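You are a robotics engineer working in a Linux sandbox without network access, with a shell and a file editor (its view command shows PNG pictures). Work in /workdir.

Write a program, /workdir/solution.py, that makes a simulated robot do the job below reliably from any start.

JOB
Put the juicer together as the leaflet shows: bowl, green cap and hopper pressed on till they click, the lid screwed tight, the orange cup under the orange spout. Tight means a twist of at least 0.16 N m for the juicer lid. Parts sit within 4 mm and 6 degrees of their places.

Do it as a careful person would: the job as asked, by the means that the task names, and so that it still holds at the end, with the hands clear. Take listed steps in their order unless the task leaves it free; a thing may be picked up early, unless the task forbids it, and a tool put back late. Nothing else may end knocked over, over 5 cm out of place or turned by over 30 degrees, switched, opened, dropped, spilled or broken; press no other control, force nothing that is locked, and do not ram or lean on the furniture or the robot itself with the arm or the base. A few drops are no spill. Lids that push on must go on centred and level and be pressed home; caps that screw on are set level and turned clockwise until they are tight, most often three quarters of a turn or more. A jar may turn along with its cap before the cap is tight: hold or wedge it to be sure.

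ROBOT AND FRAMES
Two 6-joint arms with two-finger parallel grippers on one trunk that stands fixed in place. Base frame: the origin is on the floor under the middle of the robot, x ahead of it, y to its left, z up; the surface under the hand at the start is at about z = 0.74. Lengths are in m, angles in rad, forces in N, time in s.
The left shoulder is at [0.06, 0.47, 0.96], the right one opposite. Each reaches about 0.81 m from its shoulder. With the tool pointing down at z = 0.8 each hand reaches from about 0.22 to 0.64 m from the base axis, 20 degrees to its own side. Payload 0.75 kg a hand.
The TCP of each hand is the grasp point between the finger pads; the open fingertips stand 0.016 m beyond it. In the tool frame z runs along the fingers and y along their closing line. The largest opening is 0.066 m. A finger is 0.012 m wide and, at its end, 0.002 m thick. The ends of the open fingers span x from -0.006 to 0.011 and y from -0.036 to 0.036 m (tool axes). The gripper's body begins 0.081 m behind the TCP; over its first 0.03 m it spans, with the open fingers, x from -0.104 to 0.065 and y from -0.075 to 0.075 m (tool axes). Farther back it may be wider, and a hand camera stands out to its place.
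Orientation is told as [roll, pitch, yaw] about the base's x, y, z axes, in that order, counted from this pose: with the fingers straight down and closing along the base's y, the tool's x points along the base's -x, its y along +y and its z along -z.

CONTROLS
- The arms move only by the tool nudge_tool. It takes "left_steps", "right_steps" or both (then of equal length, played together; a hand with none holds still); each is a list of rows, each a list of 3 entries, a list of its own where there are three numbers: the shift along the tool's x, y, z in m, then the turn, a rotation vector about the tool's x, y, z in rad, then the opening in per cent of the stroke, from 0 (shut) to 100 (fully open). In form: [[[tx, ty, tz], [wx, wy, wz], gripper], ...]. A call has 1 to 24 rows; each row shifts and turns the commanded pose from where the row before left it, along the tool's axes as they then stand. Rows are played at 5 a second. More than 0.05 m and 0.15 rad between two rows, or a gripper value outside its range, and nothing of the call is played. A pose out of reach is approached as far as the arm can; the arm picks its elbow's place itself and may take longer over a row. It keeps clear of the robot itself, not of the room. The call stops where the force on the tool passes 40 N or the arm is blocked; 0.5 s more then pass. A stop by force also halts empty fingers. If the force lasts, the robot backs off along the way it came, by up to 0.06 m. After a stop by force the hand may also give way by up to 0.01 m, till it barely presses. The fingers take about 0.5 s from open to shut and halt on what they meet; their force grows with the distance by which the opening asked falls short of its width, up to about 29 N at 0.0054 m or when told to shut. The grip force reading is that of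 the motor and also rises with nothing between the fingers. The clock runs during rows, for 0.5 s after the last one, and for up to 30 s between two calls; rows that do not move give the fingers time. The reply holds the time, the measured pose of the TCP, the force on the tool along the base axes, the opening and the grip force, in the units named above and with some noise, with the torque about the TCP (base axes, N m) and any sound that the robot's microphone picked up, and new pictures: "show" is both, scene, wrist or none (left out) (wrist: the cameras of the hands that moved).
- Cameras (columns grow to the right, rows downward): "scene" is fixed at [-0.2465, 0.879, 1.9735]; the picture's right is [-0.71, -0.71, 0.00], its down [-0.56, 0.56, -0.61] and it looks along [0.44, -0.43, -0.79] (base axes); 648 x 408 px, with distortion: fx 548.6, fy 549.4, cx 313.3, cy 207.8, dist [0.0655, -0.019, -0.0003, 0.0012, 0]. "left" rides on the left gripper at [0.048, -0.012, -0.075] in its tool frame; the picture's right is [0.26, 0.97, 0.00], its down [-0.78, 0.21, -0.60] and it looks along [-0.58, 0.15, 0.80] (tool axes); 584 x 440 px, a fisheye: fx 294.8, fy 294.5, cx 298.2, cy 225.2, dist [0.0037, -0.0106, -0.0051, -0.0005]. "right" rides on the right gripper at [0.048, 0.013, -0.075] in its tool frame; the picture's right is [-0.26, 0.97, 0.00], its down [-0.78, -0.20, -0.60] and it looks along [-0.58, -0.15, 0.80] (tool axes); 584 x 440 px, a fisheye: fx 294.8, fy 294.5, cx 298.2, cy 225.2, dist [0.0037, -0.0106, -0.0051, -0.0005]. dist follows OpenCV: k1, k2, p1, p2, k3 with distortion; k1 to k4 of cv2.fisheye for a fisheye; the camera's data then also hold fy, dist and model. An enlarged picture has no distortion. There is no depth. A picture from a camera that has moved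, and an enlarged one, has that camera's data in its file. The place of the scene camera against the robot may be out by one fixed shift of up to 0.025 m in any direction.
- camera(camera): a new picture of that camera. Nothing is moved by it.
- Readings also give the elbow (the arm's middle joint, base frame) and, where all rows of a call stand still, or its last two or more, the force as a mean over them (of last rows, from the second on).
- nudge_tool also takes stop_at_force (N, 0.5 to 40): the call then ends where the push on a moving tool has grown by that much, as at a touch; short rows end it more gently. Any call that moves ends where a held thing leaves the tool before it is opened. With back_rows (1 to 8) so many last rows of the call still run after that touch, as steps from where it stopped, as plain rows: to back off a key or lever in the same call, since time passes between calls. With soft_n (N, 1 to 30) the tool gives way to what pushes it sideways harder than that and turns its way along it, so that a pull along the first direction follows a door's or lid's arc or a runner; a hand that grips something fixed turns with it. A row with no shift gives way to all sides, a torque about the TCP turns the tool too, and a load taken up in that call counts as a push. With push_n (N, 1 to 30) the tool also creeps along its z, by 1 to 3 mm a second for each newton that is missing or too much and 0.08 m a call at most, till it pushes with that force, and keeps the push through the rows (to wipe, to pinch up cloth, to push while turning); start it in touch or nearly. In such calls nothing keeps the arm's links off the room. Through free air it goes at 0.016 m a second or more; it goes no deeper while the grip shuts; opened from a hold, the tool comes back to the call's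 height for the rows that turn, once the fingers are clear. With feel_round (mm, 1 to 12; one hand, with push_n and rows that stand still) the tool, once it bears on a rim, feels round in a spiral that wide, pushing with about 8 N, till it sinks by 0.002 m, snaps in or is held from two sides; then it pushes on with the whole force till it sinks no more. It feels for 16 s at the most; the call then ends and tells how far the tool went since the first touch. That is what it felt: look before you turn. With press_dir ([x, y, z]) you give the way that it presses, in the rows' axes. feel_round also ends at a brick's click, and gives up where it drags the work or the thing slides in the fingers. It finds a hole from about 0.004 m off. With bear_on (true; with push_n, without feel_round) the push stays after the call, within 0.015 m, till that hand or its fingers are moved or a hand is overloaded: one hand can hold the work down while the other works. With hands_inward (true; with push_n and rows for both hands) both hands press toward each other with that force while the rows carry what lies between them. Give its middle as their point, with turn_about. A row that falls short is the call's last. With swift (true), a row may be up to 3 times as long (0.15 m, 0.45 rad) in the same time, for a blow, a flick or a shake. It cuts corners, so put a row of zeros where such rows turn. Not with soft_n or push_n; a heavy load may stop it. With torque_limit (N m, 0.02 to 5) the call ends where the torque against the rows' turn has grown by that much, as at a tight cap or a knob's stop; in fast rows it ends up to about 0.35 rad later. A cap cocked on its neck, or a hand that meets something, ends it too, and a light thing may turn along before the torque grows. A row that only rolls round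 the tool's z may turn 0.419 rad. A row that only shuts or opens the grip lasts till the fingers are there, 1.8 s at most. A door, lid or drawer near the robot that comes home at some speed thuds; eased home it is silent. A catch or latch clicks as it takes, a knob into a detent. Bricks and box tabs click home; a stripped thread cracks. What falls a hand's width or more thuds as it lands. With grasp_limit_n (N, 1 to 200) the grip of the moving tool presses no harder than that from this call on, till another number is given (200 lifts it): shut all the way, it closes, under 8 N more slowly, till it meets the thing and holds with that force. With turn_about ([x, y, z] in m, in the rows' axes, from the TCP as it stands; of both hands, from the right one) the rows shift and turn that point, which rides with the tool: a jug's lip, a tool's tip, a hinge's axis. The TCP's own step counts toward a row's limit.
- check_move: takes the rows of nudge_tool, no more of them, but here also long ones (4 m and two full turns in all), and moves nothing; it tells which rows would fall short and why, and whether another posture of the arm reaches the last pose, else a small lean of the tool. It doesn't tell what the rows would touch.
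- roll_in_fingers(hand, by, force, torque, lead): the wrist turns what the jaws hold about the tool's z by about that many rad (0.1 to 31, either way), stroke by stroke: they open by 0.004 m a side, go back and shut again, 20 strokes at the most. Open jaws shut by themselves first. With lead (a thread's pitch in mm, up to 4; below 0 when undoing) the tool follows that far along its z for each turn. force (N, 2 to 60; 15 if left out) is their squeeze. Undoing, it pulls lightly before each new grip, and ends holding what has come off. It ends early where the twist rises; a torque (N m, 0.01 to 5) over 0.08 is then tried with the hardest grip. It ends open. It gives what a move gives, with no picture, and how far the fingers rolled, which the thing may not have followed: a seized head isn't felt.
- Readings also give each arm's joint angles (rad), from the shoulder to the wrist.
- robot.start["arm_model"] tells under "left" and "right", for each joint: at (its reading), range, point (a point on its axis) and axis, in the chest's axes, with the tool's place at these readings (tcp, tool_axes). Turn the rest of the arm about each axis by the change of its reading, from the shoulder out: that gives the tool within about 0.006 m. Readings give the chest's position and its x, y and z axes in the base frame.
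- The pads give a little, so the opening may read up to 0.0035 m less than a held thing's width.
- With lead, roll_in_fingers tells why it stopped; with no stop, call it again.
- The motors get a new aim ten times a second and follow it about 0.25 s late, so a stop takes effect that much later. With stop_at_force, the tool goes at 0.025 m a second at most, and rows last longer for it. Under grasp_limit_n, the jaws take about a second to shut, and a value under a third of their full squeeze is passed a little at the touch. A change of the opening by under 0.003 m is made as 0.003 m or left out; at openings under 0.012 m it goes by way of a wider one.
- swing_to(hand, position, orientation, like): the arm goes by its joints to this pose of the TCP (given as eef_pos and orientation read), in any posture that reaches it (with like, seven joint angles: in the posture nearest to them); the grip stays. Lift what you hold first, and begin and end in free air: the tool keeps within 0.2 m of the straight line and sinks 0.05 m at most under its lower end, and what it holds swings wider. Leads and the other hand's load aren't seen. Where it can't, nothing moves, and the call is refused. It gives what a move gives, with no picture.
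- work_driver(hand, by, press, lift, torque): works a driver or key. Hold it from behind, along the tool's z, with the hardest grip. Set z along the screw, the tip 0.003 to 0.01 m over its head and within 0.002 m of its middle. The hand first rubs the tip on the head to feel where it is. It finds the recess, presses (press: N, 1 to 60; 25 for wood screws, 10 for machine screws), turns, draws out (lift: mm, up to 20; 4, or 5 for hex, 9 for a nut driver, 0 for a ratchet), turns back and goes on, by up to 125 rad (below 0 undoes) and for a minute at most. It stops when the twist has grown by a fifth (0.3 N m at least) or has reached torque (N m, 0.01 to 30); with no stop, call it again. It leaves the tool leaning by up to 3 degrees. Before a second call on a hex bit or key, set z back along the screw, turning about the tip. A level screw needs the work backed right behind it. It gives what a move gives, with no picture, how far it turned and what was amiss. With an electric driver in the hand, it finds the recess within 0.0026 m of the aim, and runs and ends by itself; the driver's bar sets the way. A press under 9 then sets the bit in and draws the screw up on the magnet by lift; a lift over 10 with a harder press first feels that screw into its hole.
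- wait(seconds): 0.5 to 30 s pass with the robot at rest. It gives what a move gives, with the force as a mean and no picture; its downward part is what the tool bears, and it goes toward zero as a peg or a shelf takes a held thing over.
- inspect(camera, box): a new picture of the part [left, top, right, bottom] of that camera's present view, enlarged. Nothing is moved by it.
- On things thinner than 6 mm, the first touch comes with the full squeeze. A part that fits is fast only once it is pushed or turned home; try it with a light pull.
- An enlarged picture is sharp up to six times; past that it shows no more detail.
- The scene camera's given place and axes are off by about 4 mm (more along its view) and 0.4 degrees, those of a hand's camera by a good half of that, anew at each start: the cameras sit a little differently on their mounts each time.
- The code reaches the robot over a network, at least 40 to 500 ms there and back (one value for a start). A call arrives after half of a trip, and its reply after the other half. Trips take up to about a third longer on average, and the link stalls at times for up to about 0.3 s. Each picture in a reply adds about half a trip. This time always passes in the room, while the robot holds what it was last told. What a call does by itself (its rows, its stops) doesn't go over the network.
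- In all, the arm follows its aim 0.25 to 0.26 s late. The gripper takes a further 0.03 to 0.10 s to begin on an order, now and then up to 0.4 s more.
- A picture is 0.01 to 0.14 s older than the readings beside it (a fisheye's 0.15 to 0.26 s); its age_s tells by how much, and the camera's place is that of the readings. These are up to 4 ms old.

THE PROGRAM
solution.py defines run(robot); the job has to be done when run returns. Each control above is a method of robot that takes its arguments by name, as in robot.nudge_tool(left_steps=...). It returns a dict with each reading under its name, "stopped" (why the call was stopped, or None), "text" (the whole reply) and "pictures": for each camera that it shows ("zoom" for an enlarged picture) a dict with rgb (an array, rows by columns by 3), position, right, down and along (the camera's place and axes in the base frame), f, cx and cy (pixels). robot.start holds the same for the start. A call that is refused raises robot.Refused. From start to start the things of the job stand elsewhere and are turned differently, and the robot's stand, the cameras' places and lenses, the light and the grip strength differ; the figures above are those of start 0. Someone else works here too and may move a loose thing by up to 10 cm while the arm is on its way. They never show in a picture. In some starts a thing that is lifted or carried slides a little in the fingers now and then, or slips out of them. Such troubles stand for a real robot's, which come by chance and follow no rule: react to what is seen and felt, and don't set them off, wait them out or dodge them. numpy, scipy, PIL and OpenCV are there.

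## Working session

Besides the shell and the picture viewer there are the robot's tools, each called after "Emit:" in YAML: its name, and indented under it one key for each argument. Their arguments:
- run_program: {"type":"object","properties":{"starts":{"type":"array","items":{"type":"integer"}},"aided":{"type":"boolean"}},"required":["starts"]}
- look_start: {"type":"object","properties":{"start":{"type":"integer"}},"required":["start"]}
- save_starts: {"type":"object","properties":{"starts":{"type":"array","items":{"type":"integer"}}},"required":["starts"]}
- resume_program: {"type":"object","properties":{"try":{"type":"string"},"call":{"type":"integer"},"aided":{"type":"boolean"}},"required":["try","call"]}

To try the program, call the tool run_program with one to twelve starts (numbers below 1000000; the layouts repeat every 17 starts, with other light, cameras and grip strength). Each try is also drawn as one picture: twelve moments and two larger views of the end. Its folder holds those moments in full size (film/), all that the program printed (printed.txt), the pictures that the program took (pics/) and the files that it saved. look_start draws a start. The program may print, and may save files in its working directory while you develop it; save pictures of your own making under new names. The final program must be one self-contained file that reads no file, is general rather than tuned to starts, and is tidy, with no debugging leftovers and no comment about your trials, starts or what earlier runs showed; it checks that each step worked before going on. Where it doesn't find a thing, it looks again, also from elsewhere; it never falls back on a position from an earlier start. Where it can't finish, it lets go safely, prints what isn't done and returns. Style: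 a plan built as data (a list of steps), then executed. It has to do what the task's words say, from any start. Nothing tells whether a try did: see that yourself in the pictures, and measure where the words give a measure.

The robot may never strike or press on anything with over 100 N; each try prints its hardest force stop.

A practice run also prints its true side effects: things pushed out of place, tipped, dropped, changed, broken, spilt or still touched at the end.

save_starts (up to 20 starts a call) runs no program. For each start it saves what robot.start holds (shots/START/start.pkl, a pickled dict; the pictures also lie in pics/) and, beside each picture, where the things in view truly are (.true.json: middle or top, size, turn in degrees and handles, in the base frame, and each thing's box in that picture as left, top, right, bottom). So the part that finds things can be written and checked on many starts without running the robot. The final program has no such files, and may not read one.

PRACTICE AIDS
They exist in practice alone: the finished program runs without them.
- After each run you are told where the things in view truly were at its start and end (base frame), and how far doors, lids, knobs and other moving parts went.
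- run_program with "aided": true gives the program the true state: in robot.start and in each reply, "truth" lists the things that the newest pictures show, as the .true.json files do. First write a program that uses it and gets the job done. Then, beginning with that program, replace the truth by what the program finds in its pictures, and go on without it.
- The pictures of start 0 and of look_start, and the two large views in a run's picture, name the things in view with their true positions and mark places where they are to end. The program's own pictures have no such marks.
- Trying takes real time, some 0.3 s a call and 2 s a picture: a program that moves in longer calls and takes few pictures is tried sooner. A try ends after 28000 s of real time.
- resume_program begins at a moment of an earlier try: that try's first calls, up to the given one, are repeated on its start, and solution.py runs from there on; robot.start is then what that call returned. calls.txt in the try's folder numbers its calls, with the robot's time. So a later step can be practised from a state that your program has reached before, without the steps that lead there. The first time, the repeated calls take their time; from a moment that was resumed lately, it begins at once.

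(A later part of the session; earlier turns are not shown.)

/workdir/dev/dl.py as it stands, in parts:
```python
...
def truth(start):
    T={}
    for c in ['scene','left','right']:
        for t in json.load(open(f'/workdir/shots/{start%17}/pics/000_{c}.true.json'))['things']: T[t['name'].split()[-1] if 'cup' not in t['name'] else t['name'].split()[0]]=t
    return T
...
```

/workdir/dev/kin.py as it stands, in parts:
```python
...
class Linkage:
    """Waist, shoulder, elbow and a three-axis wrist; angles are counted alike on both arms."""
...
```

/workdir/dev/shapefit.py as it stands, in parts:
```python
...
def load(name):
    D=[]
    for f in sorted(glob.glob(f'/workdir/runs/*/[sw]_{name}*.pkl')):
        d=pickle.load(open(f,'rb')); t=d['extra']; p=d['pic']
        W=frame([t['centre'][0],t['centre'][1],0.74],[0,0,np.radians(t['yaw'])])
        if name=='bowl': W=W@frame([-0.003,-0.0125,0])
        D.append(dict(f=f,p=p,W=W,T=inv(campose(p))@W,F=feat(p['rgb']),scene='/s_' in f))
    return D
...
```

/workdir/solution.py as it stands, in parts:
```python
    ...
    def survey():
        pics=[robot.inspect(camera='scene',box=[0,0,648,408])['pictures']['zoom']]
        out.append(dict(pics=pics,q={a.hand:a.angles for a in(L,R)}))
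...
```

```bash
cd /workdir/dev; cat geo.py parts.py
```

```text
from collections import namedtuple
from functools import cached_property

import cv2
import numpy as np
from scipy.spatial import ConvexHull
from scipy.spatial.transform import Rotation

MM = 0.001
TABLE_Z = 0.74
UP = np.array([0.0, 0.0, 1.0])


# ------------------------------------------------------------------ geometry

def frame(p=(0, 0, 0), w=(0, 0, 0)):
    """A pose from a position and a rotation vector."""
    T = np.eye(4)
    T[:3, :3] = Rotation.from_rotvec(w).as_matrix()
    T[:3, 3] = p
    return T


def turn(yaw):
    return frame(w=(0, 0, yaw))


def inv(T):
    out = np.eye(4)
    out[:3, :3] = T[:3, :3].T
    out[:3, 3] = -T[:3, :3].T @ T[:3, 3]
    return out


def apply(T, points):
    return np.asarray(points) @ T[:3, :3].T + T[:3, 3]


def rotvec(T):
    return Rotation.from_matrix(T[:3, :3]).as_rotvec()


def unit(v):
    return v / np.maximum(np.linalg.norm(v, axis=-1, keepdims=True), 1e-12)


def yaw_of(T):
    return np.arctan2(T[1, 0], T[0, 0])


# -------------------------------------------------------------------- solids

class Lathe:
    """A solid of revolution; its profile (r, z in mm) runs outward, up and back in."""

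    def __init__(self, paint, profile, at=(0, 0), soft=()):
        self.paint = paint
        self.profile = np.array(profile, float) * MM
        self.at = np.array([at[0], at[1], 0]) * MM
        step = np.diff(self.profile, axis=0)
        self.length = np.linalg.norm(step, axis=1)
        self.along = unit(step)
        self.normal = self.along[:, ::-1] * (1, -1)
        self.rims = [k for k, (r, _) in enumerate(self.profile) if r > 0 and k not in soft]

    def edges(self, eye, spacing):
        """Points on the rims and on the outline seen from the eye, with their tangents."""
        points, tangents = [], []
        for r, z in self.profile[self.rims]:
            a = np.linspace(0, 2 * np.pi, max(12, int(2 * np.pi * r / spacing)), endpoint=False)
            points.append(np.c_[r * np.cos(a), r * np.sin(a), np.full(len(a), z)])
            tangents.append(np.c_[-np.sin(a), np.cos(a), np.zeros(len(a))])
        e = eye - self.at
        for (r, z), (nr, nz), (dr, dz), length in zip(self.profile, self.normal, self.along, self.length):
            cos = (nr * r + nz * (z - e[2])) / (nr * np.hypot(e[0], e[1]) + 1e-12)
            if abs(cos) < 1 and length > spacing:
                s = np.arange(spacing / 2, length, spacing)
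                for a in np.arctan2(e[1], e[0]) + np.array([-1, 1]) * np.arccos(cos):
                    t = np.array([dr * np.cos(a), dr * np.sin(a), dz])
                    points.append([r * np.cos(a), r * np.sin(a), z] + s[:, None] * t)
                    tangents.append(np.tile(t, (len(s), 1)))
        if not points:
            return np.zeros((0, 3)), np.zeros((0, 3))
        return np.vstack(points) + self.at, np.vstack(tangents)

    def surface(self, spacing):
        points = []
        for start, along, length in zip(self.profile, self.along, self.length):
            n = max(1, round(length / spacing))
            for r, z in start + along * ((np.arange(n) + 0.5) * length / n)[:, None]:
                a = np.linspace(0, 2 * np.pi, max(3, int(2 * np.pi * r / spacing)), endpoint=False) + 97 * z / MM
                points.append(np.c_[r * np.cos(a), r * np.sin(a), np.full(len(a), z)])
        return np.vstack(points) + self.at

    def hit(self, eye, rays):
        """How far along each ray (in its own lengths) the solid is first met."""
        e = eye - self.at
        nr, nz = self.normal.T
        u = (self.normal * self.profile[:-1]).sum(1) - nz * e[2]
        v = -nz * rays[:, 2:]
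        a = nr ** 2 * (rays[:, :2] ** 2).sum(1, keepdims=True) - v * v
        b = nr ** 2 * (rays[:, :2] @ e[:2])[:, None] - u * v
        c = nr ** 2 * (e[:2] @ e[:2]) - u * u
        root = np.sqrt(np.maximum(b * b - a * c, 0))
        first = np.full(len(rays), np.inf)
        for sign in (-1, 1):
            t = (-b + sign * root) / np.where(a == 0, 1e-18, a)
            r = np.hypot(e[0] + t * rays[:, :1], e[1] + t * rays[:, 1:2]) - self.profile[:-1, 0]
            z = e[2] + t * rays[:, 2:] - self.profile[:-1, 1]
            s = r * self.along[:, 0] + z * self.along[:, 1]
            on = (t > 0) & (s >= 0) & (s <= self.length) & (np.abs(r * nr + z * nz) < 1e-6)
            first = np.minimum(first, np.where(on, t, np.inf).min(1))
        return first


class Hull:
    """The convex solid round some corner points (mm)."""

    def __init__(self, paint, corners):
        self.paint = paint
        self.corners = np.array(corners, float) * MM
        hull = ConvexHull(self.corners)
        self.normals, self.offsets = hull.equations[:, :3], -hull.equations[:, 3]
        self.lines = sorted((*sorted(set(hull.simplices[i]) & set(hull.simplices[j])), i, j)
                            for i, others in enumerate(hull.neighbors) for j in others
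                            if i < j and self.normals[i] @ self.normals[j] < 0.9999)

    def edges(self, eye, spacing):
        facing = self.normals @ eye > self.offsets
        points, tangents = [], []
        for a, b, i, j in self.lines:
            if facing[i] != facing[j] or (facing[i] and self.normals[i] @ self.normals[j] < 0.5):
                a, b = self.corners[[a, b]]
                n = max(1, round(np.linalg.norm(b - a) / spacing))
                points.append(a + (b - a) * ((np.arange(n) + 0.5) / n)[:, None])
                tangents.append(np.tile(unit(b - a), (n, 1)))
        return np.vstack(points), np.vstack(tangents)

    def surface(self, spacing):
        low, high = self.corners.min(0), self.corners.max(0)
        counts = np.maximum(2, np.round((high - low) / spacing)).astype(int)
        axes = [a + (b - a) * (np.arange(n) + 0.5) / n for a, b, n in zip(low, high, counts)]
        grid = np.stack(np.meshgrid(*axes), -1).reshape(-1, 3)
        gap = self.offsets - grid @ self.normals.T
        face, depth = gap.argmin(1), gap.min(1)
        return (grid + self.normals[face] * depth[:, None])[(depth >= 0) & (depth < spacing)]

    def hit(self, eye, rays):
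        rate = rays @ self.normals.T
        t = (self.offsets - self.normals @ eye) / np.where(rate == 0, 1e-18, rate)
        enter = np.where(rate < 0, t, -np.inf).max(1)
        leave = np.where(rate >= 0, t, np.inf).min(1)
        return np.where((enter < leave) & (leave > 0), enter, np.inf)


def box(paint, x, y, z, yaw=0.0):
    return Hull(paint, apply(turn(yaw), [(a, b, c) for a in x for b in y for c in z]))


def ring(paint, inner, outer, low, high, at=(0, 0)):
    return Lathe(paint, [(inner, low), (outer, low), (outer, high), (inner, high), (inner, low)], at, soft=(4,))


def plate(paint, half_x, half_y, radii, height):
    """A slab with rounded corners; radii are those at its +x and -x ends."""
    corners = []
    for k, (sx, sy) in enumerate([(1, 1), (-1, 1), (-1, -1), (1, -1)]):
        r = radii[sx < 0]
        corners += [(sx * (half_x - r) + r * np.cos(a), sy * (half_y - r) + r * np.sin(a), z)
                    for a in np.linspace(k, k + 1, 5) * np.pi / 2 for z in (0, height)]
    return Hull(paint, corners)


def hidden(eye, points, things, margin=0.0006):
    """Which points are covered, seen from the eye, by the things (solids, pose)."""
    out = np.zeros(len(points), bool)
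    limit = 1 - margin / np.linalg.norm(points - eye, axis=1)
    for solids, pose in things:
        back = inv(pose)
        e = apply(back, eye)
        rays = apply(back, points) - e
        for solid in solids:
            if solid.paint != "glass":
                out |= solid.hit(e, rays) < limit
    return out


def finger(side):
    """One finger in the tool frame, with the jaws shut."""
    def section(z, x0, x1, y0, y1):
        return [(x, side * y, z) for x in (x0, x1) for y in (y0, y1)]
    return [Hull("black", section(16, -3.5, 6.5, 0, 2) + section(-34, -21, 18, 2.5, 23) + section(-54, -29, 18, 4, 24)),
            Hull("black", section(-36, -20, 19, 3, 24) + section(-46, -25, 28, 3, 25) + section(-57, -29, 29, 4, 25)
                 + section(-80, -20, 22, 4, 25))]
from geo import *


# --------------------------------------------------------------------- parts
# Each part stands on z = 0 with its axis through the origin.

def cup(paint):
    return [Lathe(paint, [(0, 0), (26.5, 0), (28, 2), (28, 78), (25.5, 78), (25.5, 3), (0, 3)], soft=(2, 5))]


def cup_ring(x):
    return Lathe("steel", [(33.4, 7), (33.4, 13.3), (31.3, 13.3), (29.3, 10.5), (29.3, 7)], (x, 0), soft=(0, 2, 4))


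def prong(side):
    return Hull("black", [(side * x, y, z) for y in (64.8, 72.6)
                          for x, z in ((5.2, 89), (11.9, 89), (5.2, 114.5), (11.9, 125), (9.9, 125))])


SHAPES = {
    "base": [plate("black", 158, 76, (60, 36), 7),
             Lathe("red", [(74.7, 7), (74.7, 89), (73.5, 91.3), (0, 91.3)], soft=(1,)),
             Lathe("black", [(64, 91.3), (64, 101), (61, 101), (59, 98.7), (59, 91.3)]),
             Lathe("steel", [(6.9, 91.3), (6.9, 119), (4.9, 121.4), (0, 121.4)], soft=(0,)),
             cup_ring(118.3), cup_ring(-118.3), prong(1), prong(-1)],
    "juice cup": cup("orange"),
    "pulp cup": cup("black"),
    "bowl": [Lathe("glass", [(9.5, 0), (58, 0), (58, 60), (55, 60), (55, 5), (8, 5)]),
             box("orange", (56.5, 113.4), (-10.2, 10.2), (12.8, 26.3)),
             Lathe("black", [(5.7, 26.3), (5.7, 35), (4.7, 36), (0, 36)], (92.2, 0)),
             box("black", (-107.8, -56.5), (-15.5, 15.5), (13, 32)),
             box("black", (-3.7, 3.7), (57.5, 81.4), (13.4, 42.8))],
    "cap": [Lathe("green", [(0, 0), (11, 0), (11, 20), (9, 22), (0, 22)])],
    "wiper": [ring("white", 44.3, 53.6, 0, 6.8), ring("white", 44.3, 50.1, 56, 70)],
    "strainer": [Lathe("black", [(0, 0), (24.8, 0), (24.8, 3), (0, 3)]),
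                 Lathe("mesh", [(24.8, 3), (38.3, 72)], soft=(0, 1)),
                 Lathe("black", [(38.3, 72), (48.7, 72), (48.7, 85), (40.7, 85), (38.3, 72)], soft=(4,))],
    "auger": [Lathe("brown", [(0, 0), (15.5, 0), (26.7, 56.7), (9.7, 69.8), (9.7, 91.8), (7.8, 94), (0, 94)])],
    "lid": [ring("black", 59, 62.5, 0, 10),
            Lathe("glass", [(56, 10), (56, 43), (23, 56), (23, 105), (20, 105), (20, 56)], soft=(0,))],
    "hopper": [Lathe("red", [(24.5, 0), (27.3, 0), (27.3, 13), (47, 36), (44, 36), (26, 15), (19.5, 15),
                             (19.5, 12), (24.5, 12), (24.5, 0)], soft=(8, 9))],
    "pusher": [Lathe("grey", [(0, 0), (14, 0), (18, 3.5), (18, 45), (24, 45), (24, 49), (12.5, 49),
                              (12.5, 88.5), (10, 92), (0, 92)])],
}
```

```bash
cd /workdir/dev; cat vis.py kin.py arm.py dl.py
```

```text
from parts import *


# -------------------------------------------------------------------- vision

def adjoint(T):
    """Carries small motions (shift, turn) from the frame T into its parent."""
    R, p = T[:3, :3], T[:3, 3]
    return np.block([[R, np.cross(p, R.T).T], [np.zeros((3, 3)), R]])


def doubt(T, shift, tilt):
    """The covariance of a pose that is unsure by so much along and about its own axes."""
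    A = adjoint(T) * np.r_[np.ones(3) * shift, np.ones(3) * tilt]
    return A @ A.T + 1e-12 * np.eye(6)


def moved(T, twist):
    """The pose T after a small motion that is given in its parent frame."""
    own = adjoint(inv(T)) @ twist
    return T @ frame(own[:3], own[3:])


def difference(T, origin):
    """The small motion, in the parent frame, that takes origin to T."""
    own = inv(origin) @ T
    return adjoint(origin) @ np.r_[own[:3, 3], rotvec(own)]


def camera_pose(picture):
    u, _, v = np.linalg.svd(np.array([picture["right"], picture["down"], picture["along"]]).T)
    T = frame(picture["position"])
    T[:3, :3] = u @ v
    return T


class View:
    """An undistorted picture, as brightness and two colour contrasts on a log scale."""

    def __init__(self, picture):
        self.pose = camera_pose(picture)
        self.f = picture["f"]
        self.centre = np.array([picture["cx"], picture["cy"]])
        rgb = cv2.GaussianBlur(picture["rgb"].astype(np.float32), (0, 0), 0.8)
        r, g, b = np.log(rgb + 0.2 * np.percentile(rgb, 75) + 3).transpose(2, 0, 1)
        self.colour = np.dstack([(r + g + b) / 3, 2 * (r - b), 2.5 * (g - (r + b) / 2)]).astype(np.float32)
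        self.size = np.array(self.colour.shape[1::-1])
        self.rgb = picture["rgb"]

    def project(self, points):
        return points[..., :2] / np.maximum(points[..., 2:], 1e-3) * self.f + self.centre

    def shows(self, pixels):
        return ((pixels > 2) & (pixels < self.size - 3)).all(-1)

    @cached_property
    def edge_maps(self):
        """Edge strength in eight directions, at half size, for each width of blur."""
        small = cv2.GaussianBlur(self.colour, (0, 0), 0.9)[::2, ::2]
        gx, gy = (cv2.Sobel(small, -1, *d) / 8 for d in ((1, 0), (0, 1)))
        strength = [np.linalg.norm(gx * np.cos(a) + gy * np.sin(a), axis=2) for a in np.arange(8) * np.pi / 8]
        maps = {blur: [] for blur in BLURS}
        for k in range(8):
            g = np.maximum(strength[k] - 1.5 * strength[k - 4], 0).astype(np.float32) ** 2
            g /= g + 0.025 ** 2
            for blur in BLURS:
                peak = cv2.GaussianBlur(g, (0, 0), blur / 2) - cv2.GaussianBlur(g, (0, 0), 4 + blur)
                maps[blur].append(np.pad(peak, 1))
        return {blur: np.array(m) for blur, m in maps.items()}

    def edges_across(self, pixels, normals, reach):
        """Offsets and strengths of the picture's edges along each normal."""
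        d = np.arange(-reach - 1, reach + 1.01, 0.5)
        line = pixels[:, None] + normals[:, None] * d[:, None]
        colour = sum(cv2.remap(self.colour, (line + normals[:, None, ::-1] * (s, -s)).astype(np.float32), None,
                               cv2.INTER_LINEAR, borderMode=cv2.BORDER_REPLICATE) for s in (-1.3, 0, 1.3)) / 3
        g = np.linalg.norm(colour[:, 2:] - colour[:, :-2], axis=2)
        a, b, c = g[:, :-2], g[:, 1:-1], g[:, 2:]
        peak = (b > a) & (b >= c)
        offsets = d[2:-2] + 0.25 * peak * (a - c) / np.minimum(a - 2 * b + c, -1e-9)
        return offsets, peak * b ** 3 / (b ** 3 + 0.035 ** 3)


BLURS = (7, 3.5, 1.8)
Fit = namedtuple("Fit", "pose cov score count")


def outline(view, things, T, blockers):
    """The visible edge points of things at the camera-frame pose T: pixels, normals and their rates of change."""
    points, tangents = [], []
    placed = [(solids, T @ pose) for solids, pose in things]
    for solids, pose in placed:
        spacing = max(4 * pose[2, 3] / view.f, 0.0006)
        for solid in solids:
            p, t = solid.edges(inv(pose)[:3, 3], spacing)
            points.append(apply(pose, p))
            tangents.append(t @ pose[:3, :3].T)
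    points, tangents = np.vstack(points), np.vstack(tangents)
    keep = view.shows(view.project(points)) & (points[:, 2] > 0.02)
    keep[keep] = ~hidden(np.zeros(3), points[keep], placed + list(blockers))
    points, tangents = points[keep], tangents[keep]
    pixels = view.project(points)
    normals = unit(view.project(points + 1e-4 * tangents) - pixels)[:, ::-1] * (1, -1)
    by_point = np.zeros((len(points), 2, 3))
    by_point[:, 0, 0] = by_point[:, 1, 1] = 1
    by_point[:, :, 2] = -points[:, :2] / points[:, 2:]
    by_point *= view.f / points[:, 2, None, None]
    return pixels, normals, np.concatenate([by_point, np.cross(points[:, None], by_point)], 2)


def search(view, things, T, cov, blockers, keep=3):
    """A few likely poses within the doubt cov, found by a swarm that narrows step by step."""
    pixels, normals, rates = outline(view, things, T, blockers)
    if len(pixels) < 20:
        return []
    rng = np.random.default_rng(0)
    some = rng.permutation(len(pixels))[:220]
    pixels, normals, rates = pixels[some], normals[some], rates[some]
    root = np.linalg.cholesky(cov)
    _, spread, axes = np.linalg.svd(np.einsum("ni,nij->nj", normals, rates) @ root, full_matrices=False)
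    spread, basis = spread / np.sqrt(len(pixels)) + 1e-9, root @ axes.T
    shifts = (rates @ basis).astype(np.float32).reshape(-1, 6) / 2
    bins = np.round(np.arctan2(normals[:, 1], normals[:, 0]) / (np.pi / 8)).astype(int) % 8
    swarm = rng.normal(size=(int(np.clip(3 * spread[0] * spread[1], 600, 12000)), 6)) * [1.4, 1.4, 1, 1, 1, 1]
    for blur in np.repeat([b for b in BLURS if b < 2 * spread[0] or b == BLURS[-1]], 3):
        maps = view.edge_maps[blur]
        at = ((swarm.astype(np.float32) @ shifts.T).reshape(len(swarm), -1, 2) + (pixels / 2 + 1.5)).astype(int)
        score = maps[bins, at[..., 1].clip(0, maps.shape[1] - 1), at[..., 0].clip(0, maps.shape[2] - 1)].mean(1)
        order = np.argsort(-score * np.exp(-0.008 * (swarm ** 2).sum(1)))[:400]
        best = swarm[order]
        apart = np.linalg.norm((best[:, None] - best) * spread, axis=2)
        best = best[np.tril(apart < 1.5 * blur, -1).sum(1) < 6][:60]
        jitter = np.minimum(0.6 * blur / spread, 0.6) * rng.normal(size=(20, len(best), 6))
        swarm = np.vstack([best, (best + jitter).reshape(-1, 6)])
    picked = []
    for z in best:
        if len(picked) < keep and all(np.linalg.norm((z - other) * spread) > 2.5 for other in picked):
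            picked.append(z)
    return [moved(T, basis @ z) for z in picked]


def refine(view, things, T, prior, cov, blockers):
    """Draws the outline on to the nearest edges of the picture."""
    firm = np.linalg.inv(cov)
    for widths in ((3, 2.5, 2, 1.5), (1.5, 1.2, 1, 1, 0.9, 0.9)):
        pixels, normals, rates = outline(view, things, T, blockers)
        if len(pixels) < 20:
            return Fit(prior, cov, 0.0, 0)
        J = np.einsum("ni,nij->nj", normals, rates)
        offsets, strengths = view.edges_across(pixels, normals, int(3 * widths[0]))
        away, twist = difference(T, prior), np.zeros(6)
        for width in widths:
            pull = strengths * np.exp(-0.5 * ((offsets - (J @ twist)[:, None]) / width) ** 2)
            total = pull.sum(1) + 1e-9
            weight = total / (total + 0.25) * min(0.5, 100 / len(J))
            information = J.T @ (J * weight[:, None]) + firm
            twist = np.linalg.solve(information, J.T @ (weight * (pull * offsets).sum(1) / total) - firm @ away)
        T = moved(T, twist)
    away = difference(T, prior)
    return Fit(T, np.linalg.inv(information), pull.max(1).mean() - 0.002 * away @ firm @ away, len(J))


def fit(view, things, prior, cov, blockers=()):
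    """The camera-frame pose at which the things' edges best match the picture."""
    fits = [refine(view, things, T, prior, cov, blockers) for T in search(view, things, prior, cov, blockers)]
    return max(fits, key=lambda f: f.score, default=Fit(prior, cov, 0.0, 0))
from vis import *


# ---------------------------------------------------------------- kinematics

DOWN = frame(w=(0, np.pi, 0))


def read_pose(reply, hand):
    T = frame(reply[hand + "_eef_pos"])
    T[:3, :3] = Rotation.from_euler("xyz", reply[hand + "_orientation"]).as_matrix()
    return T @ DOWN


class Linkage:
    """Waist, shoulder, elbow and a three-axis wrist; angles are counted alike on both arms."""

    def __init__(self, start, hand):
        model = start["arm_model"][hand]
        point, at = np.array(model["point"]), model["at"]
        self.shoulder = start["chest position"] + point[1]
        self.upper = np.linalg.norm(point[3] - point[1])
        self.fore = np.linalg.norm(point[5] - point[3])
        self.hand = np.linalg.norm(model["tcp"] - point[5])
        self.crank = np.arccos((point[3, 2] - point[1, 2]) / self.upper) - at[1]
        self.limits = np.delete(model["range"], 2, 0)

    def pose(self, q):
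        T = frame(self.shoulder, (0, 0, q[0])) @ frame(w=(0, q[1], 0))
        T = T @ frame(self.upper * np.array([np.sin(self.crank), 0, np.cos(self.crank)]), (0, q[2], 0))
        return T @ frame((0, 0, self.fore), (0, 0, q[3])) @ frame(w=(0, q[4], 0)) @ frame((0, 0, self.hand), (0, 0, q[5]))

    def angles(self, T, slack=0.0):
        """The joint angles for a tool pose, or None if it isn't within reach by the slack (m)."""
        x, y, z = T[:3, 3] - self.hand * T[:3, 2] - self.shoulder
        span = np.sqrt(x * x + y * y + z * z)
        if not 0.12 < span < self.upper + self.fore - slack:
            return None
        line = np.arctan2(np.hypot(x, y), z)
        up, fore = (np.arccos((a * a + span * span - b * b) / (2 * a * span))
                    for a, b in ((self.upper, self.fore), (self.fore, self.upper)))
        waist, shoulder = np.arctan2(y, x), line - up - self.crank
        R = (turn(waist) @ frame(w=(0, line + fore, 0)))[:3, :3].T @ T[:3, :3]
        return np.array([waist, shoulder, line + fore - shoulder, np.arctan2(R[1, 2], R[0, 2]),
                         np.arccos(np.clip(R[2, 2], -1, 1)), np.arctan2(R[2, 1], -R[2, 0])])
from kin import *


def between(a, b, step=0.03, swing=0.09):
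    """Poses along the straight way from a (left out) to b."""
    w = rotvec(inv(a) @ b)
    n = max(1, int(np.ceil(max(np.linalg.norm(b[:3, 3] - a[:3, 3]) / step, np.linalg.norm(w) / swing))))
    return [frame((b[:3, 3] - a[:3, 3]) * s) @ a @ frame(w=w * s) for s in np.arange(1, n + 1) / n]


def raised(T, height):
    return frame(UP * height) @ T


class Arm:
    """One arm: where its tool truly is, and moves that allow for the friction in its joints."""

    def __init__(self, robot, hand):
        self.robot, self.hand = robot, hand
        self.linkage = Linkage(robot.start, hand)
        self.reply = robot.start
        self.opening = 100
        self.band = np.array([0.002, 0.015, 0.007, 0.0022, 0.0035, 0.0026])
        self.lead = np.zeros(6)
        self.heading = np.zeros(6)
        self.shift, self.skew = np.zeros(3), np.eye(3)
        self.log = []

    @property
    def angles(self):
        mirror = -1 if self.hand == "left" else 1
        read = np.delete(self.reply[self.hand + "_joint angles"], 2) * [mirror, 1, 1, mirror, 1, mirror]
        exact = self.linkage.angles(read_pose(self.reply, self.hand))
        return exact if exact is not None and np.abs(exact - read).max() < 0.02 else read

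    @property
    def pose(self):
        T = read_pose(self.reply, self.hand)
        T[:3, :3] = self.skew @ T[:3, :3]
        return frame(self.shift) @ T

    @property
    def width(self):
        return self.reply[self.hand + "_gripper_width"]

    def solve(self, T, slack=0.0):
        """The joint readings at which the tool truly has the pose T."""
        T = frame(-self.shift) @ T
        T[:3, :3] = self.skew.T @ T[:3, :3]
        return self.linkage.angles(T, slack)

    def play(self, path, rest=1, **options):
        """Runs through a list of joint readings, each command leading by the joint's friction."""
        for first in range(0, max(len(path), 1), 20):
            start = at = self.angles
            aim, heading = start + self.lead, self.heading
            last, rows = self.linkage.pose(aim), []
            for q in path[first:first + 20]:
                moves = np.abs(q - at) > 0.0009
                heading = np.where(moves, np.sign(q - at), heading)
                aim, at = np.where(moves, q + heading * self.band, aim), np.where(moves, q, at)
                T = self.linkage.pose(aim)
                step = inv(last) @ T
                rows.append([step[:3, 3].tolist(), rotvec(step).tolist(), self.opening])
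                last = T
            rows += [[[0, 0, 0], [0, 0, 0], self.opening]] * (rest if first + 20 >= len(path) else 0)
            self.reply = self.robot.nudge_tool(**{self.hand + "_steps": rows}, **options)
            now = self.angles
            went = (np.abs(now - start) > 0.002) & (np.abs(aim - now) > 0.3 * self.band) | (np.abs(at - start) > 0.1)
            self.log.append(dict(start=start, at=at, aim=aim, now=now, heading=heading, old=self.heading, lead=self.lead, went=went))
            self.lead = np.where(went, heading * self.band, np.clip(aim - now, -2 * self.band, 2 * self.band))
            self.heading = heading
            if self.reply["stopped"]:
                break
        return self.reply

    def swing(self, goal):
        q = self.angles
        n = int(np.ceil(max(np.abs(goal - q).sum() / 0.11, 1)))
        return self.play([q + (goal - q) * s for s in np.arange(1, n + 1) / n])

    def line(self, T, **options):
        return self.play([self.solve(P) for P in between(self.pose, T)], **options)
import numpy as np, cv2, pickle, json, os
from scipy.spatial.transform import Rotation as Rot
R0=np.diag([-1.,1,-1])
def pose(r,h):
    return np.array(r[h+'_eef_pos']), Rot.from_euler('xyz',r[h+'_orientation']).as_matrix()@R0
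def Rz(a): return Rot.from_rotvec([0,0,a]).as_matrix()
def Ry(a): return Rot.from_rotvec([0,a,0]).as_matrix()
def Rx(a): return Rot.from_rotvec([a,0,0]).as_matrix()
def camproj(p,P):
    M=np.array([p['right'],p['down'],p['along']]); c=(np.atleast_2d(P)-p['position'])@M.T
    x,y=c[:,0]/c[:,2],c[:,1]/c[:,2]; m=p.get('model'); d=p.get('dist')
    if m=='fisheye':
        r=np.hypot(c[:,0],c[:,1]); t=np.arctan2(r,c[:,2]); td=t*(1+d[0]*t**2+d[1]*t**4+d[2]*t**6+d[3]*t**8)
        x,y=c[:,0]/r*td,c[:,1]/r*td
    elif m=='radial':
        r2=x*x+y*y; k=1+d[0]*r2+d[1]*r2**2+d[4]*r2**3
        x,y=x*k+2*d[2]*x*y+d[3]*(r2+2*x*x),y*k+d[2]*(r2+2*y*y)+2*d[3]*x*y
    return np.c_[p['f']*x+p['cx'],p.get('fy',p['f'])*y+p['cy']]
class Arm:
    def __init__(s,robot,h):
        s.robot=robot; s.h=h; s.p,s.R=pose(robot.start,h); s.g=100; s.r=robot.start
    def go(s,p,R=None,g=None,step=0.03,hold=1,**kw):
        p=np.array(p,float); R=s.R if R is None else R; g=s.g if g is None else g
        w=Rot.from_matrix(s.R.T@R).as_rotvec()
        n=max(1,int(np.ceil(max(np.linalg.norm(p-s.p)/step,np.linalg.norm(w)/0.12))))
        rows=[]; Rc=s.R
        for k in range(n):
            rows.append([(Rc.T@(p-s.p)/n).tolist(),(w/n).tolist(),g]); Rc=Rc@Rot.from_rotvec(w/n).as_matrix()
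        rows+=[[[0,0,0],[0,0,0],g]]*hold
        for k in range(0,len(rows),24):
            s.r=s.robot.nudge_tool(**{s.h+'_steps':rows[k:k+24]},**kw)
            if s.r['stopped']: print('STOP',s.r['stopped'])
        s.p,s.R,s.g=p,R,g
        return s.r
def save(name,obj): pickle.dump(obj,open(name+'.pkl','wb'))
def corners(t,m=0.0):
    s=np.array(t['size'])/2+m
    return np.array(t['centre'])+np.array([[a,b,c] for a in(-1,1) for b in(-1,1) for c in(-1,1)])*s@Rz(np.radians(t['yaw'])).T
def zoom(robot,cam,pic,P,name=None,extra=None):
    uv=camproj(pic,P); H,W=pic['rgb'].shape[:2]
    lo=np.clip(uv.min(0),0,[W-10,H-10]); hi=np.clip(uv.max(0),lo+9,[W,H])
    r=robot.inspect(camera=cam,box=[int(lo[0]),int(lo[1]),int(hi[0]),int(hi[1])])
    z=r['pictures']['zoom']
    if name:
        cv2.imwrite(name+'.png',z['rgb'][...,::-1]); save(name,dict(pic=z,extra=extra))
    return z
def truth(start):
    T={}
    for c in ['scene','left','right']:
        for t in json.load(open(f'/workdir/shots/{start%17}/pics/000_{c}.true.json'))['things']: T[t['name'].split()[-1] if 'cup' not in t['name'] else t['name'].split()[0]]=t
    return T
def whichstart(robot):
    for s in range(17):
        T=truth(s)
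        for t in robot.start['truth']:
            if t['name']=='juicer base' and np.allclose(t['centre'],T['base']['centre'],atol=0.003): return s
```

View /workdir/start0/pics/000_scene.png

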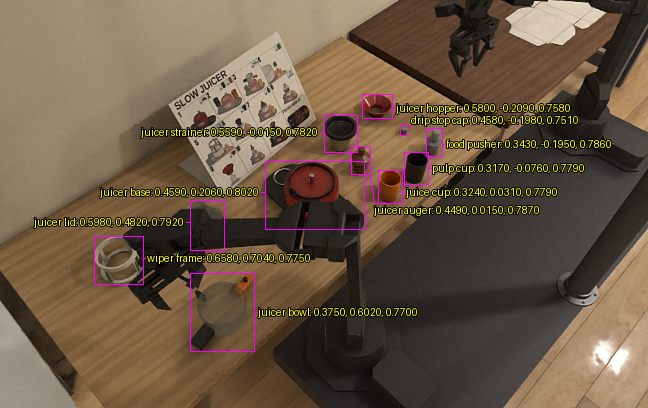

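```bash
cd /workdir; ls v | head -100; ls runs/008_start17; cat dev/armerr.py; cat mm.py; python3 - <<'E'
import json
print(json.dumps(json.load(open('shots/0/pics/000_scene.true.json')))[:3000])
E
```

```text
a.png
b.png
fit_auger_s2.png
fit_auger_s5.png
fit_auger_s7.png
fit_auger_w0.png
fit_auger_w1.png
fit_auger_w3.png
fit_auger_w4.png
fit_auger_w6.png
fit_base_s16.png
fit_base_s2.png
fit_base_s4.png
fit_base_w0.png
fit_base_w1.png
fit_base_w10.png
fit_base_w11.png
fit_base_w12.png
fit_base_w13.png
fit_base_w14.png
fit_base_w15.png
fit_base_w17.png
fit_base_w18.png
fit_base_w19.png
fit_base_w20.png
fit_base_w3.png
fit_base_w5.png
fit_base_w6.png
fit_base_w7.png
fit_base_w8.png
fit_base_w9.png
fit_bowl_s0.png
fit_bowl_s1.png
fit_bowl_s10.png
fit_bowl_w11.png
fit_bowl_w12.png
fit_bowl_w2.png
fit_bowl_w3.png
fit_bowl_w4.png
fit_bowl_w5.png
fit_bowl_w6.png
fit_bowl_w7.png
fit_bowl_w8.png
fit_bowl_w9.png
fit_cap_s6.png
fit_cap_s7.png
fit_cap_s8.png
fit_cap_w0.png
fit_cap_w1.png
fit_cap_w2.png
fit_cap_w3.png
fit_cap_w4.png
fit_cap_w5.png
fit_frame_s1.png
fit_frame_s2.png
fit_frame_s8.png
fit_frame_w0.png
fit_frame_w3.png
fit_frame_w4.png
fit_frame_w5.png
fit_frame_w6.png
fit_frame_w7.png
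fit_hopper_s6.png
fit_hopper_s7.png
fit_hopper_s8.png
fit_hopper_w0.png
fit_hopper_w1.png
fit_hopper_w2.png
fit_hopper_w3.png
fit_hopper_w4.png
fit_hopper_w5.png
fit_juice_s4.png
fit_juice_s6.png
fit_juice_s8.png
fit_juice_w0.png
fit_juice_w1.png
fit_juice_w2.png
fit_juice_w3.png
fit_juice_w5.png
fit_juice_w7.png
fit_lid_s0.png
fit_lid_s1.png
fit_lid_s12.png
fit_lid_w10.png
fit_lid_w11.png
fit_lid_w2.png
fit_lid_w3.png
fit_lid_w4.png
fit_lid_w5.png
fit_lid_w6.png
fit_lid_w7.png
fit_lid_w8.png
fit_lid_w9.png
fit_pulp_s4.png
fit_pulp_s7.png
fit_pulp_s8.png
fit_pulp_w0.png
fit_pulp_w1.png
fit_pulp_w2.png
fit_pulp_w3.png
calls.txt
film
film.png
fr.pkl
pics
printed.txt
solution.py
survey.pkl
import pickle,time,sys
from vis import *
from dl import pose
def overlay(view,things,T,blockers=()):
    im=view.rgb[...,::-1].copy(); px,_,_=outline(view,things,T,blockers)
    for u in np.round(px).astype(int): im[u[1],u[0]:u[0]+2]=(0,255,255)
    return im
if __name__=='__main__':
  for st in (4,21,12):
    d=pickle.load(open(f'../runs/007_start{st}/log.pkl','rb')); t=d['base']
    W=frame([*t['centre'][:2],0.74],[0,0,np.radians(t['yaw'])]); out=[]; t0=time.time()
    for k,e in enumerate(d['log']):
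        v=View(e['pic']); p,R=pose(e,'left'); T=frame(p); T[:3,:3]=R; C=inv(v.pose)@T
        bl=[(finger(s),C@frame([0,s*0.033,0])) for s in(-1,1)]
        cov=doubt(C@frame([0,0,-0.1]),0.008,0.04)
        f=fit(v,[(SHAPES['base'],np.eye(4))],inv(v.pose)@W,cov,bl)
        Tt=W@inv(f.pose)@C; E=inv(T)@Tt
        sd=np.sqrt(np.diag(adjoint(inv(C))@f.cov@adjoint(inv(C)).T))
        if st==4 and k<24 or k%6==0: print(st,k,round(float(f.score),2),f.count,np.round((Tt[:3,3]-p)*1000,1),np.round(np.degrees(R@rotvec(E)),2),np.round(e['left_joint angles'],2), np.round(sd*[1e3,1e3,1e3,57,57,57],2) if k==0 else '')
        out.append(dict(Tt=Tt,T=T,score=f.score,q=e['left_joint angles'],cmd=e['cmd'],force=e['left_wrist_force']))
        if k%12==0: cv2.imwrite(f'../v/o_{st}_{k}.png',overlay(v,[(SHAPES['base'],np.eye(4))],f.pose,bl))
    print(time.time()-t0, sorted(round(float(o['score']),2) for o in out)[:8])
    pickle.dump(dict(out=out,model=d['model']),open(f'err_{st}.pkl','wb'))
import sys, cv2, numpy as np
out=sys.argv[1]; n=int(sys.argv[2]); fs=sys.argv[3:]
ims=[cv2.imread(f) for f in fs]
h=max(i.shape[0] for i in ims); w=max(i.shape[1] for i in ims)
P=[]
for i,f in zip(ims,fs):
    c=np.zeros((h,w,3),np.uint8); c[:i.shape[0],:i.shape[1]]=i
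    cv2.putText(c,f.split('/')[-1][:-4],(3,14),0,0.5,(0,255,255),1); P.append(c)
while len(P)%n: P.append(P[0]*0)
cv2.imwrite(out,np.vstack([np.hstack(P[k:k+n]) for k in range(0,len(P),n)]))
{"time_s": 0.0, "things": [{"name": "juicer base", "centre": [0.459, 0.206, 0.802], "size": [0.316, 0.152, 0.125], "yaw": -2.0, "tilt": 0, "foot_top_z": [0.74, 0.865], "box": [265, 161, 364, 229]}, {"name": "juice cup", "centre": [0.324, 0.031, 0.779], "size": [0.06, 0.06, 0.078], "yaw": 159.0, "tilt": 0, "foot_top_z": [0.74, 0.818], "box": [378, 170, 402, 203]}, {"name": "pulp cup", "centre": [0.317, -0.076, 0.779], "size": [0.06, 0.06, 0.078], "yaw": -30.0, "tilt": 0, "foot_top_z": [0.74, 0.818], "box": [404, 152, 428, 184]}, {"name": "wiper frame", "centre": [0.658, 0.704, 0.775], "size": [0.107, 0.107, 0.07], "yaw": -154.0, "tilt": 0, "foot_top_z": [0.74, 0.81], "box": [94, 236, 143, 284]}, {"name": "juicer strainer", "centre": [0.559, -0.015, 0.782], "size": [0.098, 0.098, 0.085], "yaw": -88.0, "tilt": 0, "foot_top_z": [0.74, 0.825], "box": [324, 115, 357, 152]}, {"name": "juicer auger", "centre": [0.449, 0.015, 0.787], "size": [0.059, 0.058, 0.094], "yaw": -95.0, "tilt": 0, "foot_top_z": [0.74, 0.834], "box": [351, 146, 370, 174]}, {"name": "food pusher", "centre": [0.343, -0.195, 0.786], "size": [0.048, 0.048, 0.092], "yaw": -55.0, "tilt": 0, "foot_top_z": [0.74, 0.832], "box": [426, 128, 442, 156]}, {"name": "juicer bowl", "centre": [0.375, 0.602, 0.77], "size": [0.222, 0.14, 0.06], "yaw": -76.0, "tilt": 0, "foot_top_z": [0.74, 0.8], "box": [190, 273, 254, 351]}, {"name": "drip stop cap", "centre": [0.458, -0.198, 0.751], "size": [0.022, 0.022, 0.022], "yaw": -151.0, "tilt": 0, "foot_top_z": [0.74, 0.762], "box": [400, 125, 407, 135]}, {"name": "juicer lid", "centre": [0.598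, 0.482, 0.792], "size": [0.125, 0.125, 0.105], "yaw": 166.0, "tilt": 0, "foot_top_z": [0.74, 0.845], "box": [190, 200, 224, 250]}, {"name": "juicer hopper", "centre": [0.58, -0.209, 0.758], "size": [0.094, 0.094, 0.036], "yaw": -85.0, "tilt": 0, "foot_top_z": [0.74, 0.776], "box": [362, 94, 392, 118]}]}
```

```bash
cd /workdir/dev; cat > /tmp/a.py <<'E'
import pickle,glob,numpy as np
np.set_printoptions(linewidth=200,suppress=True,precision=1)
E=[];D=[]
for f in sorted(glob.glob('../runs/008_*/fr.pkl')):
    L=pickle.load(open(f,'rb'))
    es=np.array([l['es'] for l in L if 'es' in l]); E.append(es)
    d=np.array([np.where(np.abs(l['at']-l['start'])>0.004,(l['aim']-l['now'])*l['heading'],np.nan) for l in L[4:]])*1000
    print(f[-14:-7],np.sqrt((es**2).mean(0)).ravel(),np.nanmean(d,0),np.nanstd(d,0))
E=np.vstack(E); print(np.sqrt((E**2).mean(0)), np.abs(E).max(0))
import cv2
ims=[]
for f in sorted(glob.glob('../runs/008_*/survey.pkl'))[:6]:
    d=pickle.load(open(f,'rb'))
    ims.append(np.hstack([o['pics'][0]['rgb'][:405,:648,::-1] for o in d['out']]))
cv2.imwrite('../v/a.png',np.vstack(ims[:3]))
E
python3 /tmp/a.py
```

```text
start17 [1.2 1.3 2.6 0.9 0.2 2.3 0.7 0.6 1.1] [-1.1 13.6  8.   2.7  2.5  0.9] [5.5 8.7 6.9 7.2 5.1 4.7]
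start18 [1.4 0.8 3.5 0.7 1.  2.6 1.3 0.7 2.4] [ 3.3 17.   6.9  4.7  2.6  1.6] [ 4.3  7.5 10.3  9.1  5.8  3.9]
start19 [1.1 1.1 2.1 1.  0.5 1.7 0.9 0.8 1.6] [ 1.4 14.2  7.3  1.1  3.   3.6] [7.4 5.9 5.  7.9 4.7 4.2]
start22 [0.6 0.8 3.7 0.8 0.5 0.9 0.9 0.6 1. ] [ 1.1 14.6  7.3  4.4  3.7  5.1] [5.8 8.  8.3 6.2 4.8 5. ]
start23 [1.  0.9 2.  0.6 0.5 1.5 1.6 0.8 1. ] [ 1.8 12.8  9.   1.5  1.5  1.3] [2.1 7.3 6.9 3.1 6.  3.5]
start24 [0.8 1.2 3.6 0.6 0.6 1.5 0.8 0.7 3.4] [ 2.7 15.5  6.2  0.2  1.9  2.5] [3.5 8.6 8.9 5.4 7.1 5.2]
start25 [0.9 1.  2.6 0.5 0.8 1.4 1.  0.5 1.3] [ 0.4 11.4  4.1  2.3  2.4 -1.1] [ 7.2 11.4  5.4  3.9  4.4  8.2]
start26 [0.6 0.7 1.  0.5 0.4 1.4 0.6 0.4 1.4] [ 3.2 13.2  6.4  1.   2.5  3.3] [4.3 8.5 5.4 0.5 3.7 3.6]
start27 [1.3 1.3 0.8 1.  0.8 1.1 1.6 1.  1.4] [ 0.2 13.2  8.   6.4  2.1 -0.2] [5.1 8.  6.4 6.3 4.6 4.3]
start28 [1.  0.7 3.8 0.7 0.7 2.5 0.9 0.4 2. ] [ 2.7 15.8  5.7  3.1  1.9  2.2] [4.1 9.1 7.5 6.7 5.9 5.1]
start29 [1.4 0.7 1.7 1.4 1.  1.3 1.  0.8 1.6] [ 0.1 12.   6.6  2.1  4.2  3.6] [3.5 6.4 7.8 3.7 4.6 5.8]
[[1.1 1.  2.7]
 [0.8 0.7 1.7]
 [1.1 0.7 1.8]] [[3.  2.5 9.4]
 [2.3 2.  6.6]
 [2.8 1.7 9.8]]
```

View /workdir/v/a.png

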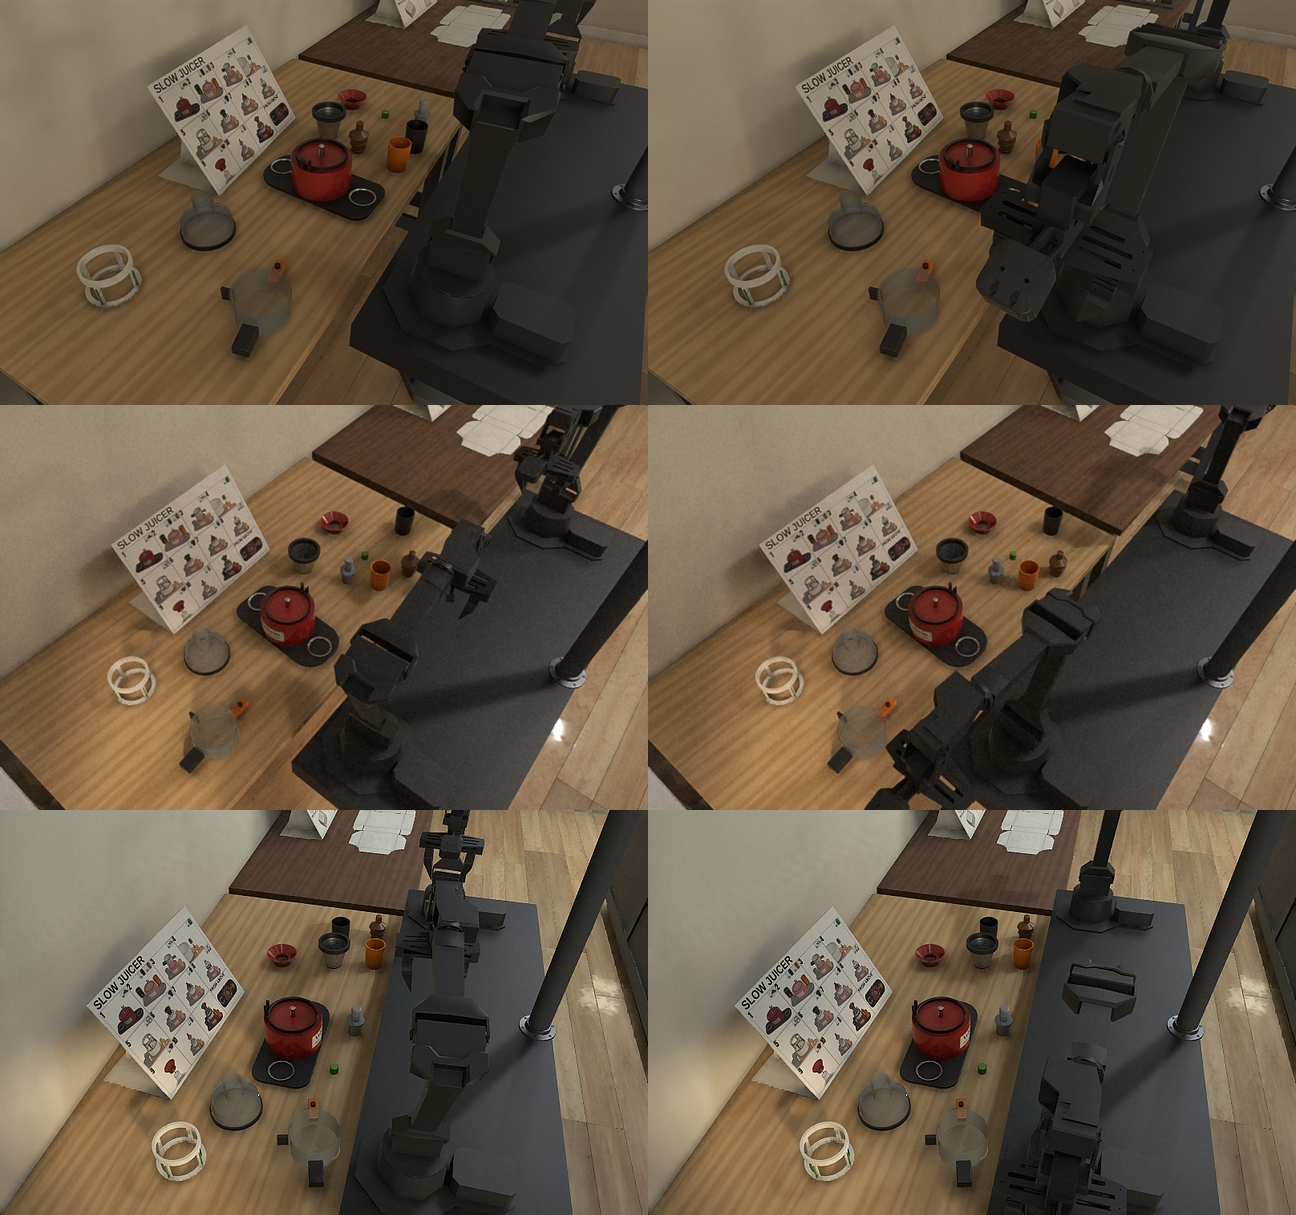

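```bash
cd /workdir/dev; cat > /tmp/a.py <<'E'
import pickle,glob,numpy as np,json
from kin import *
from dl import truth
np.set_printoptions(linewidth=200,suppress=True,precision=3)
d=pickle.load(open('../runs/008_start17/survey.pkl','rb')); s=d['start']
print(Linkage(s,'left').limits.T, Linkage(s,'right').limits.T, Linkage(s,'left').shoulder)
print([k for k in s]); print({k:v for k,v in s['pictures']['left'].items() if k!='rgb'}); print(s['text'][:600])
for k in range(17):
    T=truth(k); print(k,T['base']['foot_top_z'],T['base']['size'],T['lid']['size'] if 'lid' in T else None, T['juice']['size'] if 'juice' in T else None,end=' | ')
E
PYTHONPATH=. python3 /tmp/a.py; head -c 600 ../runs/008_start17/calls.txt
```

```text
1 1.6 s nudge_tool
2 6.1 s nudge_tool
3 9.2 s nudge_tool
4 10.6 s nudge_tool
5 15.2 s nudge_tool
6 16.7 s nudge_tool
7 16.7 s inspect
8 17.7 s nudge_tool
9 22.3 s nudge_tool
10 24.6 s nudge_tool
11 25.6 s nudge_tool
12 30.1 s nudge_tool
13 32.5 s nudge_tool
14 32.5 s inspect
15 37.1 s nudge_tool
16 39.6 s nudge_tool
17 40.6 s nudge_tool
18 41.5 s nudge_tool
19 42.5 s nudge_tool
20 43.4 s nudge_tool
21 44.4 s nudge_tool
22 45.3 s nudge_tool
23 46.3 s nudge_tool
24 47.2 s nudge_tool
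25 48.2 s nudge_tool
26 52.1 s nudge_tool
27 53.3 s nudge_tool
28 54.2 s nudge_tool
29 55.2 s nudge_tool
30 56.1 sTraceback (most recent call last):
  File "/tmp/a.py", line 2, in <module>
    from kin import *
  File "/workdir/dev/kin.py", line 1, in <module>
    from vis import *
  File "/workdir/dev/vis.py", line 1, in <module>
    from parts import *
  File "/workdir/dev/parts.py", line 1, in <module>
    from geo import *
  File "/workdir/dev/geo.py", line 4, in <module>
    import cv2
ModuleNotFoundError: No module named 'cv2'
```

```bash
cd /workdir/dev; echo $PYTHONPATH; cp /tmp/a.py _a.py; python3 _a.py
```

```text
[[-3.054 -1.815  0.035 -3.054 -1.833 -3.054]
 [ 3.054  1.222  3.107  3.054  2.199  3.054]] [[-3.054 -1.815  0.035 -3.054 -1.833 -3.054]
 [ 3.054  1.222  3.107  3.054  2.199  3.054]] [0.06 0.47 0.96]
['stopped', 'text', 't', 'left_eef_pos', 'left_orientation', 'left_wrist_force', 'left_wrist_torque', 'left_gripper_width', 'left_finger_force', 'left_joint angles', 'left_elbow', 'right_eef_pos', 'right_orientation', 'right_wrist_force', 'right_wrist_torque', 'right_gripper_width', 'right_finger_force', 'right_joint angles', 'right_elbow', 'chest position', 'chest axes', 'truth', 'pictures', 'arm_model']
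{'position': array([0.296, 0.072, 1.065]), 'right': array([-0.254,  0.967,  0.013]), 'down': array([0.783, 0.198, 0.59 ]), 'along': array([ 0.568,  0.16 , -0.807]), 'f': 294.8, 'cx': 298.2, 'cy': 225.2, 'fy': 294.5, 'dist': array([ 0.004, -0.011, -0.005, -0.001]), 'model': 'fisheye', 'age_s': 0.257}
t: 0.0
left_eef_pos: [0.3432, 0.0862, 0.9892]
left_orientation: [0.01, 0.009, -0.002]
left_wrist_force: [-0.3, -0.7, -0.6]
left_wrist_torque: [-0.03, -0.01, 0.0]
left_gripper_width: 0.0661
left_finger_force: 0.1
left_joint angles: [0.935, 0.435, 0.0, 1.197, 0.0, 1.524, 0.932]
left_elbow: [0.1671, 0.3253, 1.207]
right_eef_pos: [0.3656, -0.2043, 1.0107]
right_orientation: [-0.009, 0.007, 0.0]
right_wrist_force: [-0.2, -0.5, -0.2]
right_wrist_torque: [0.01, 0.05, -0.02]
right_gripper_width: 0.0661
right_finger_force: 0.0
right_joint angles: [0.717, 0.169, 0.0, 1.518, -0.002, 1.464, 0.716]
right_e
0 [0.74, 0.865] [0.316, 0.152, 0.125] [0.125, 0.125, 0.105] [0.06, 0.06, 0.078] | 1 [0.74, 0.865] [0.316, 0.152, 0.125] [0.125, 0.125, 0.105] [0.06, 0.06, 0.078] | 2 [0.74, 0.865] [0.316, 0.152, 0.125] [0.125, 0.125, 0.105] [0.06, 0.06, 0.078] | 3 [0.74, 0.865] [0.316, 0.152, 0.125] [0.125, 0.125, 0.105] [0.06, 0.06, 0.078] | 4 [0.74, 0.865] [0.316, 0.152, 0.125] [0.125, 0.125, 0.105] [0.06, 0.06, 0.078] | 5 [0.74, 0.865] [0.316, 0.152, 0.125] [0.125, 0.125, 0.105] [0.06, 0.06, 0.078] | 6 [0.74, 0.865] [0.316, 0.152, 0.125] [0.125, 0.125, 0.105] [0.06, 0.06, 0.078] | 7 [0.74, 0.865] [0.316, 0.152, 0.125] [0.125, 0.125, 0.105] [0.06, 0.06, 0.078] | 8 [0.74, 0.865] [0.316, 0.152, 0.125] [0.125, 0.125, 0.105] [0.06, 0.06, 0.078] | 9 [0.74, 0.865] [0.316, 0.152, 0.125] [0.125, 0.125, 0.105] [0.06, 0.06, 0.078] | 10 [0.74, 0.865] [0.316, 0.152, 0.125] [0.125, 0.125, 0.105] [0.06, 0.06, 0.078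] | 11 [0.74, 0.865] [0.316, 0.152, 0.125] [0.125, 0.125, 0.105] [0.06, 0.06, 0.078] | 12 [0.74, 0.865] [0.316, 0.152, 0.125] [0.125, 0.125, 0.105] [0.06, 0.06, 0.078] | 13 [0.74, 0.865] [0.316, 0.152, 0.125] [0.125, 0.125, 0.105] [0.06, 0.06, 0.078] | 14 [0.74, 0.865] [0.316, 0.152, 0.125] [0.125, 0.125, 0.105] [0.06, 0.06, 0.078] | 15 [0.74, 0.865] [0.316, 0.152, 0.125] [0.125, 0.125, 0.105] [0.06, 0.06, 0.078] | 16 [0.74, 0.865] [0.316, 0.152, 0.125] [0.125, 0.125, 0.105] [0.06, 0.06, 0.078] | 
```

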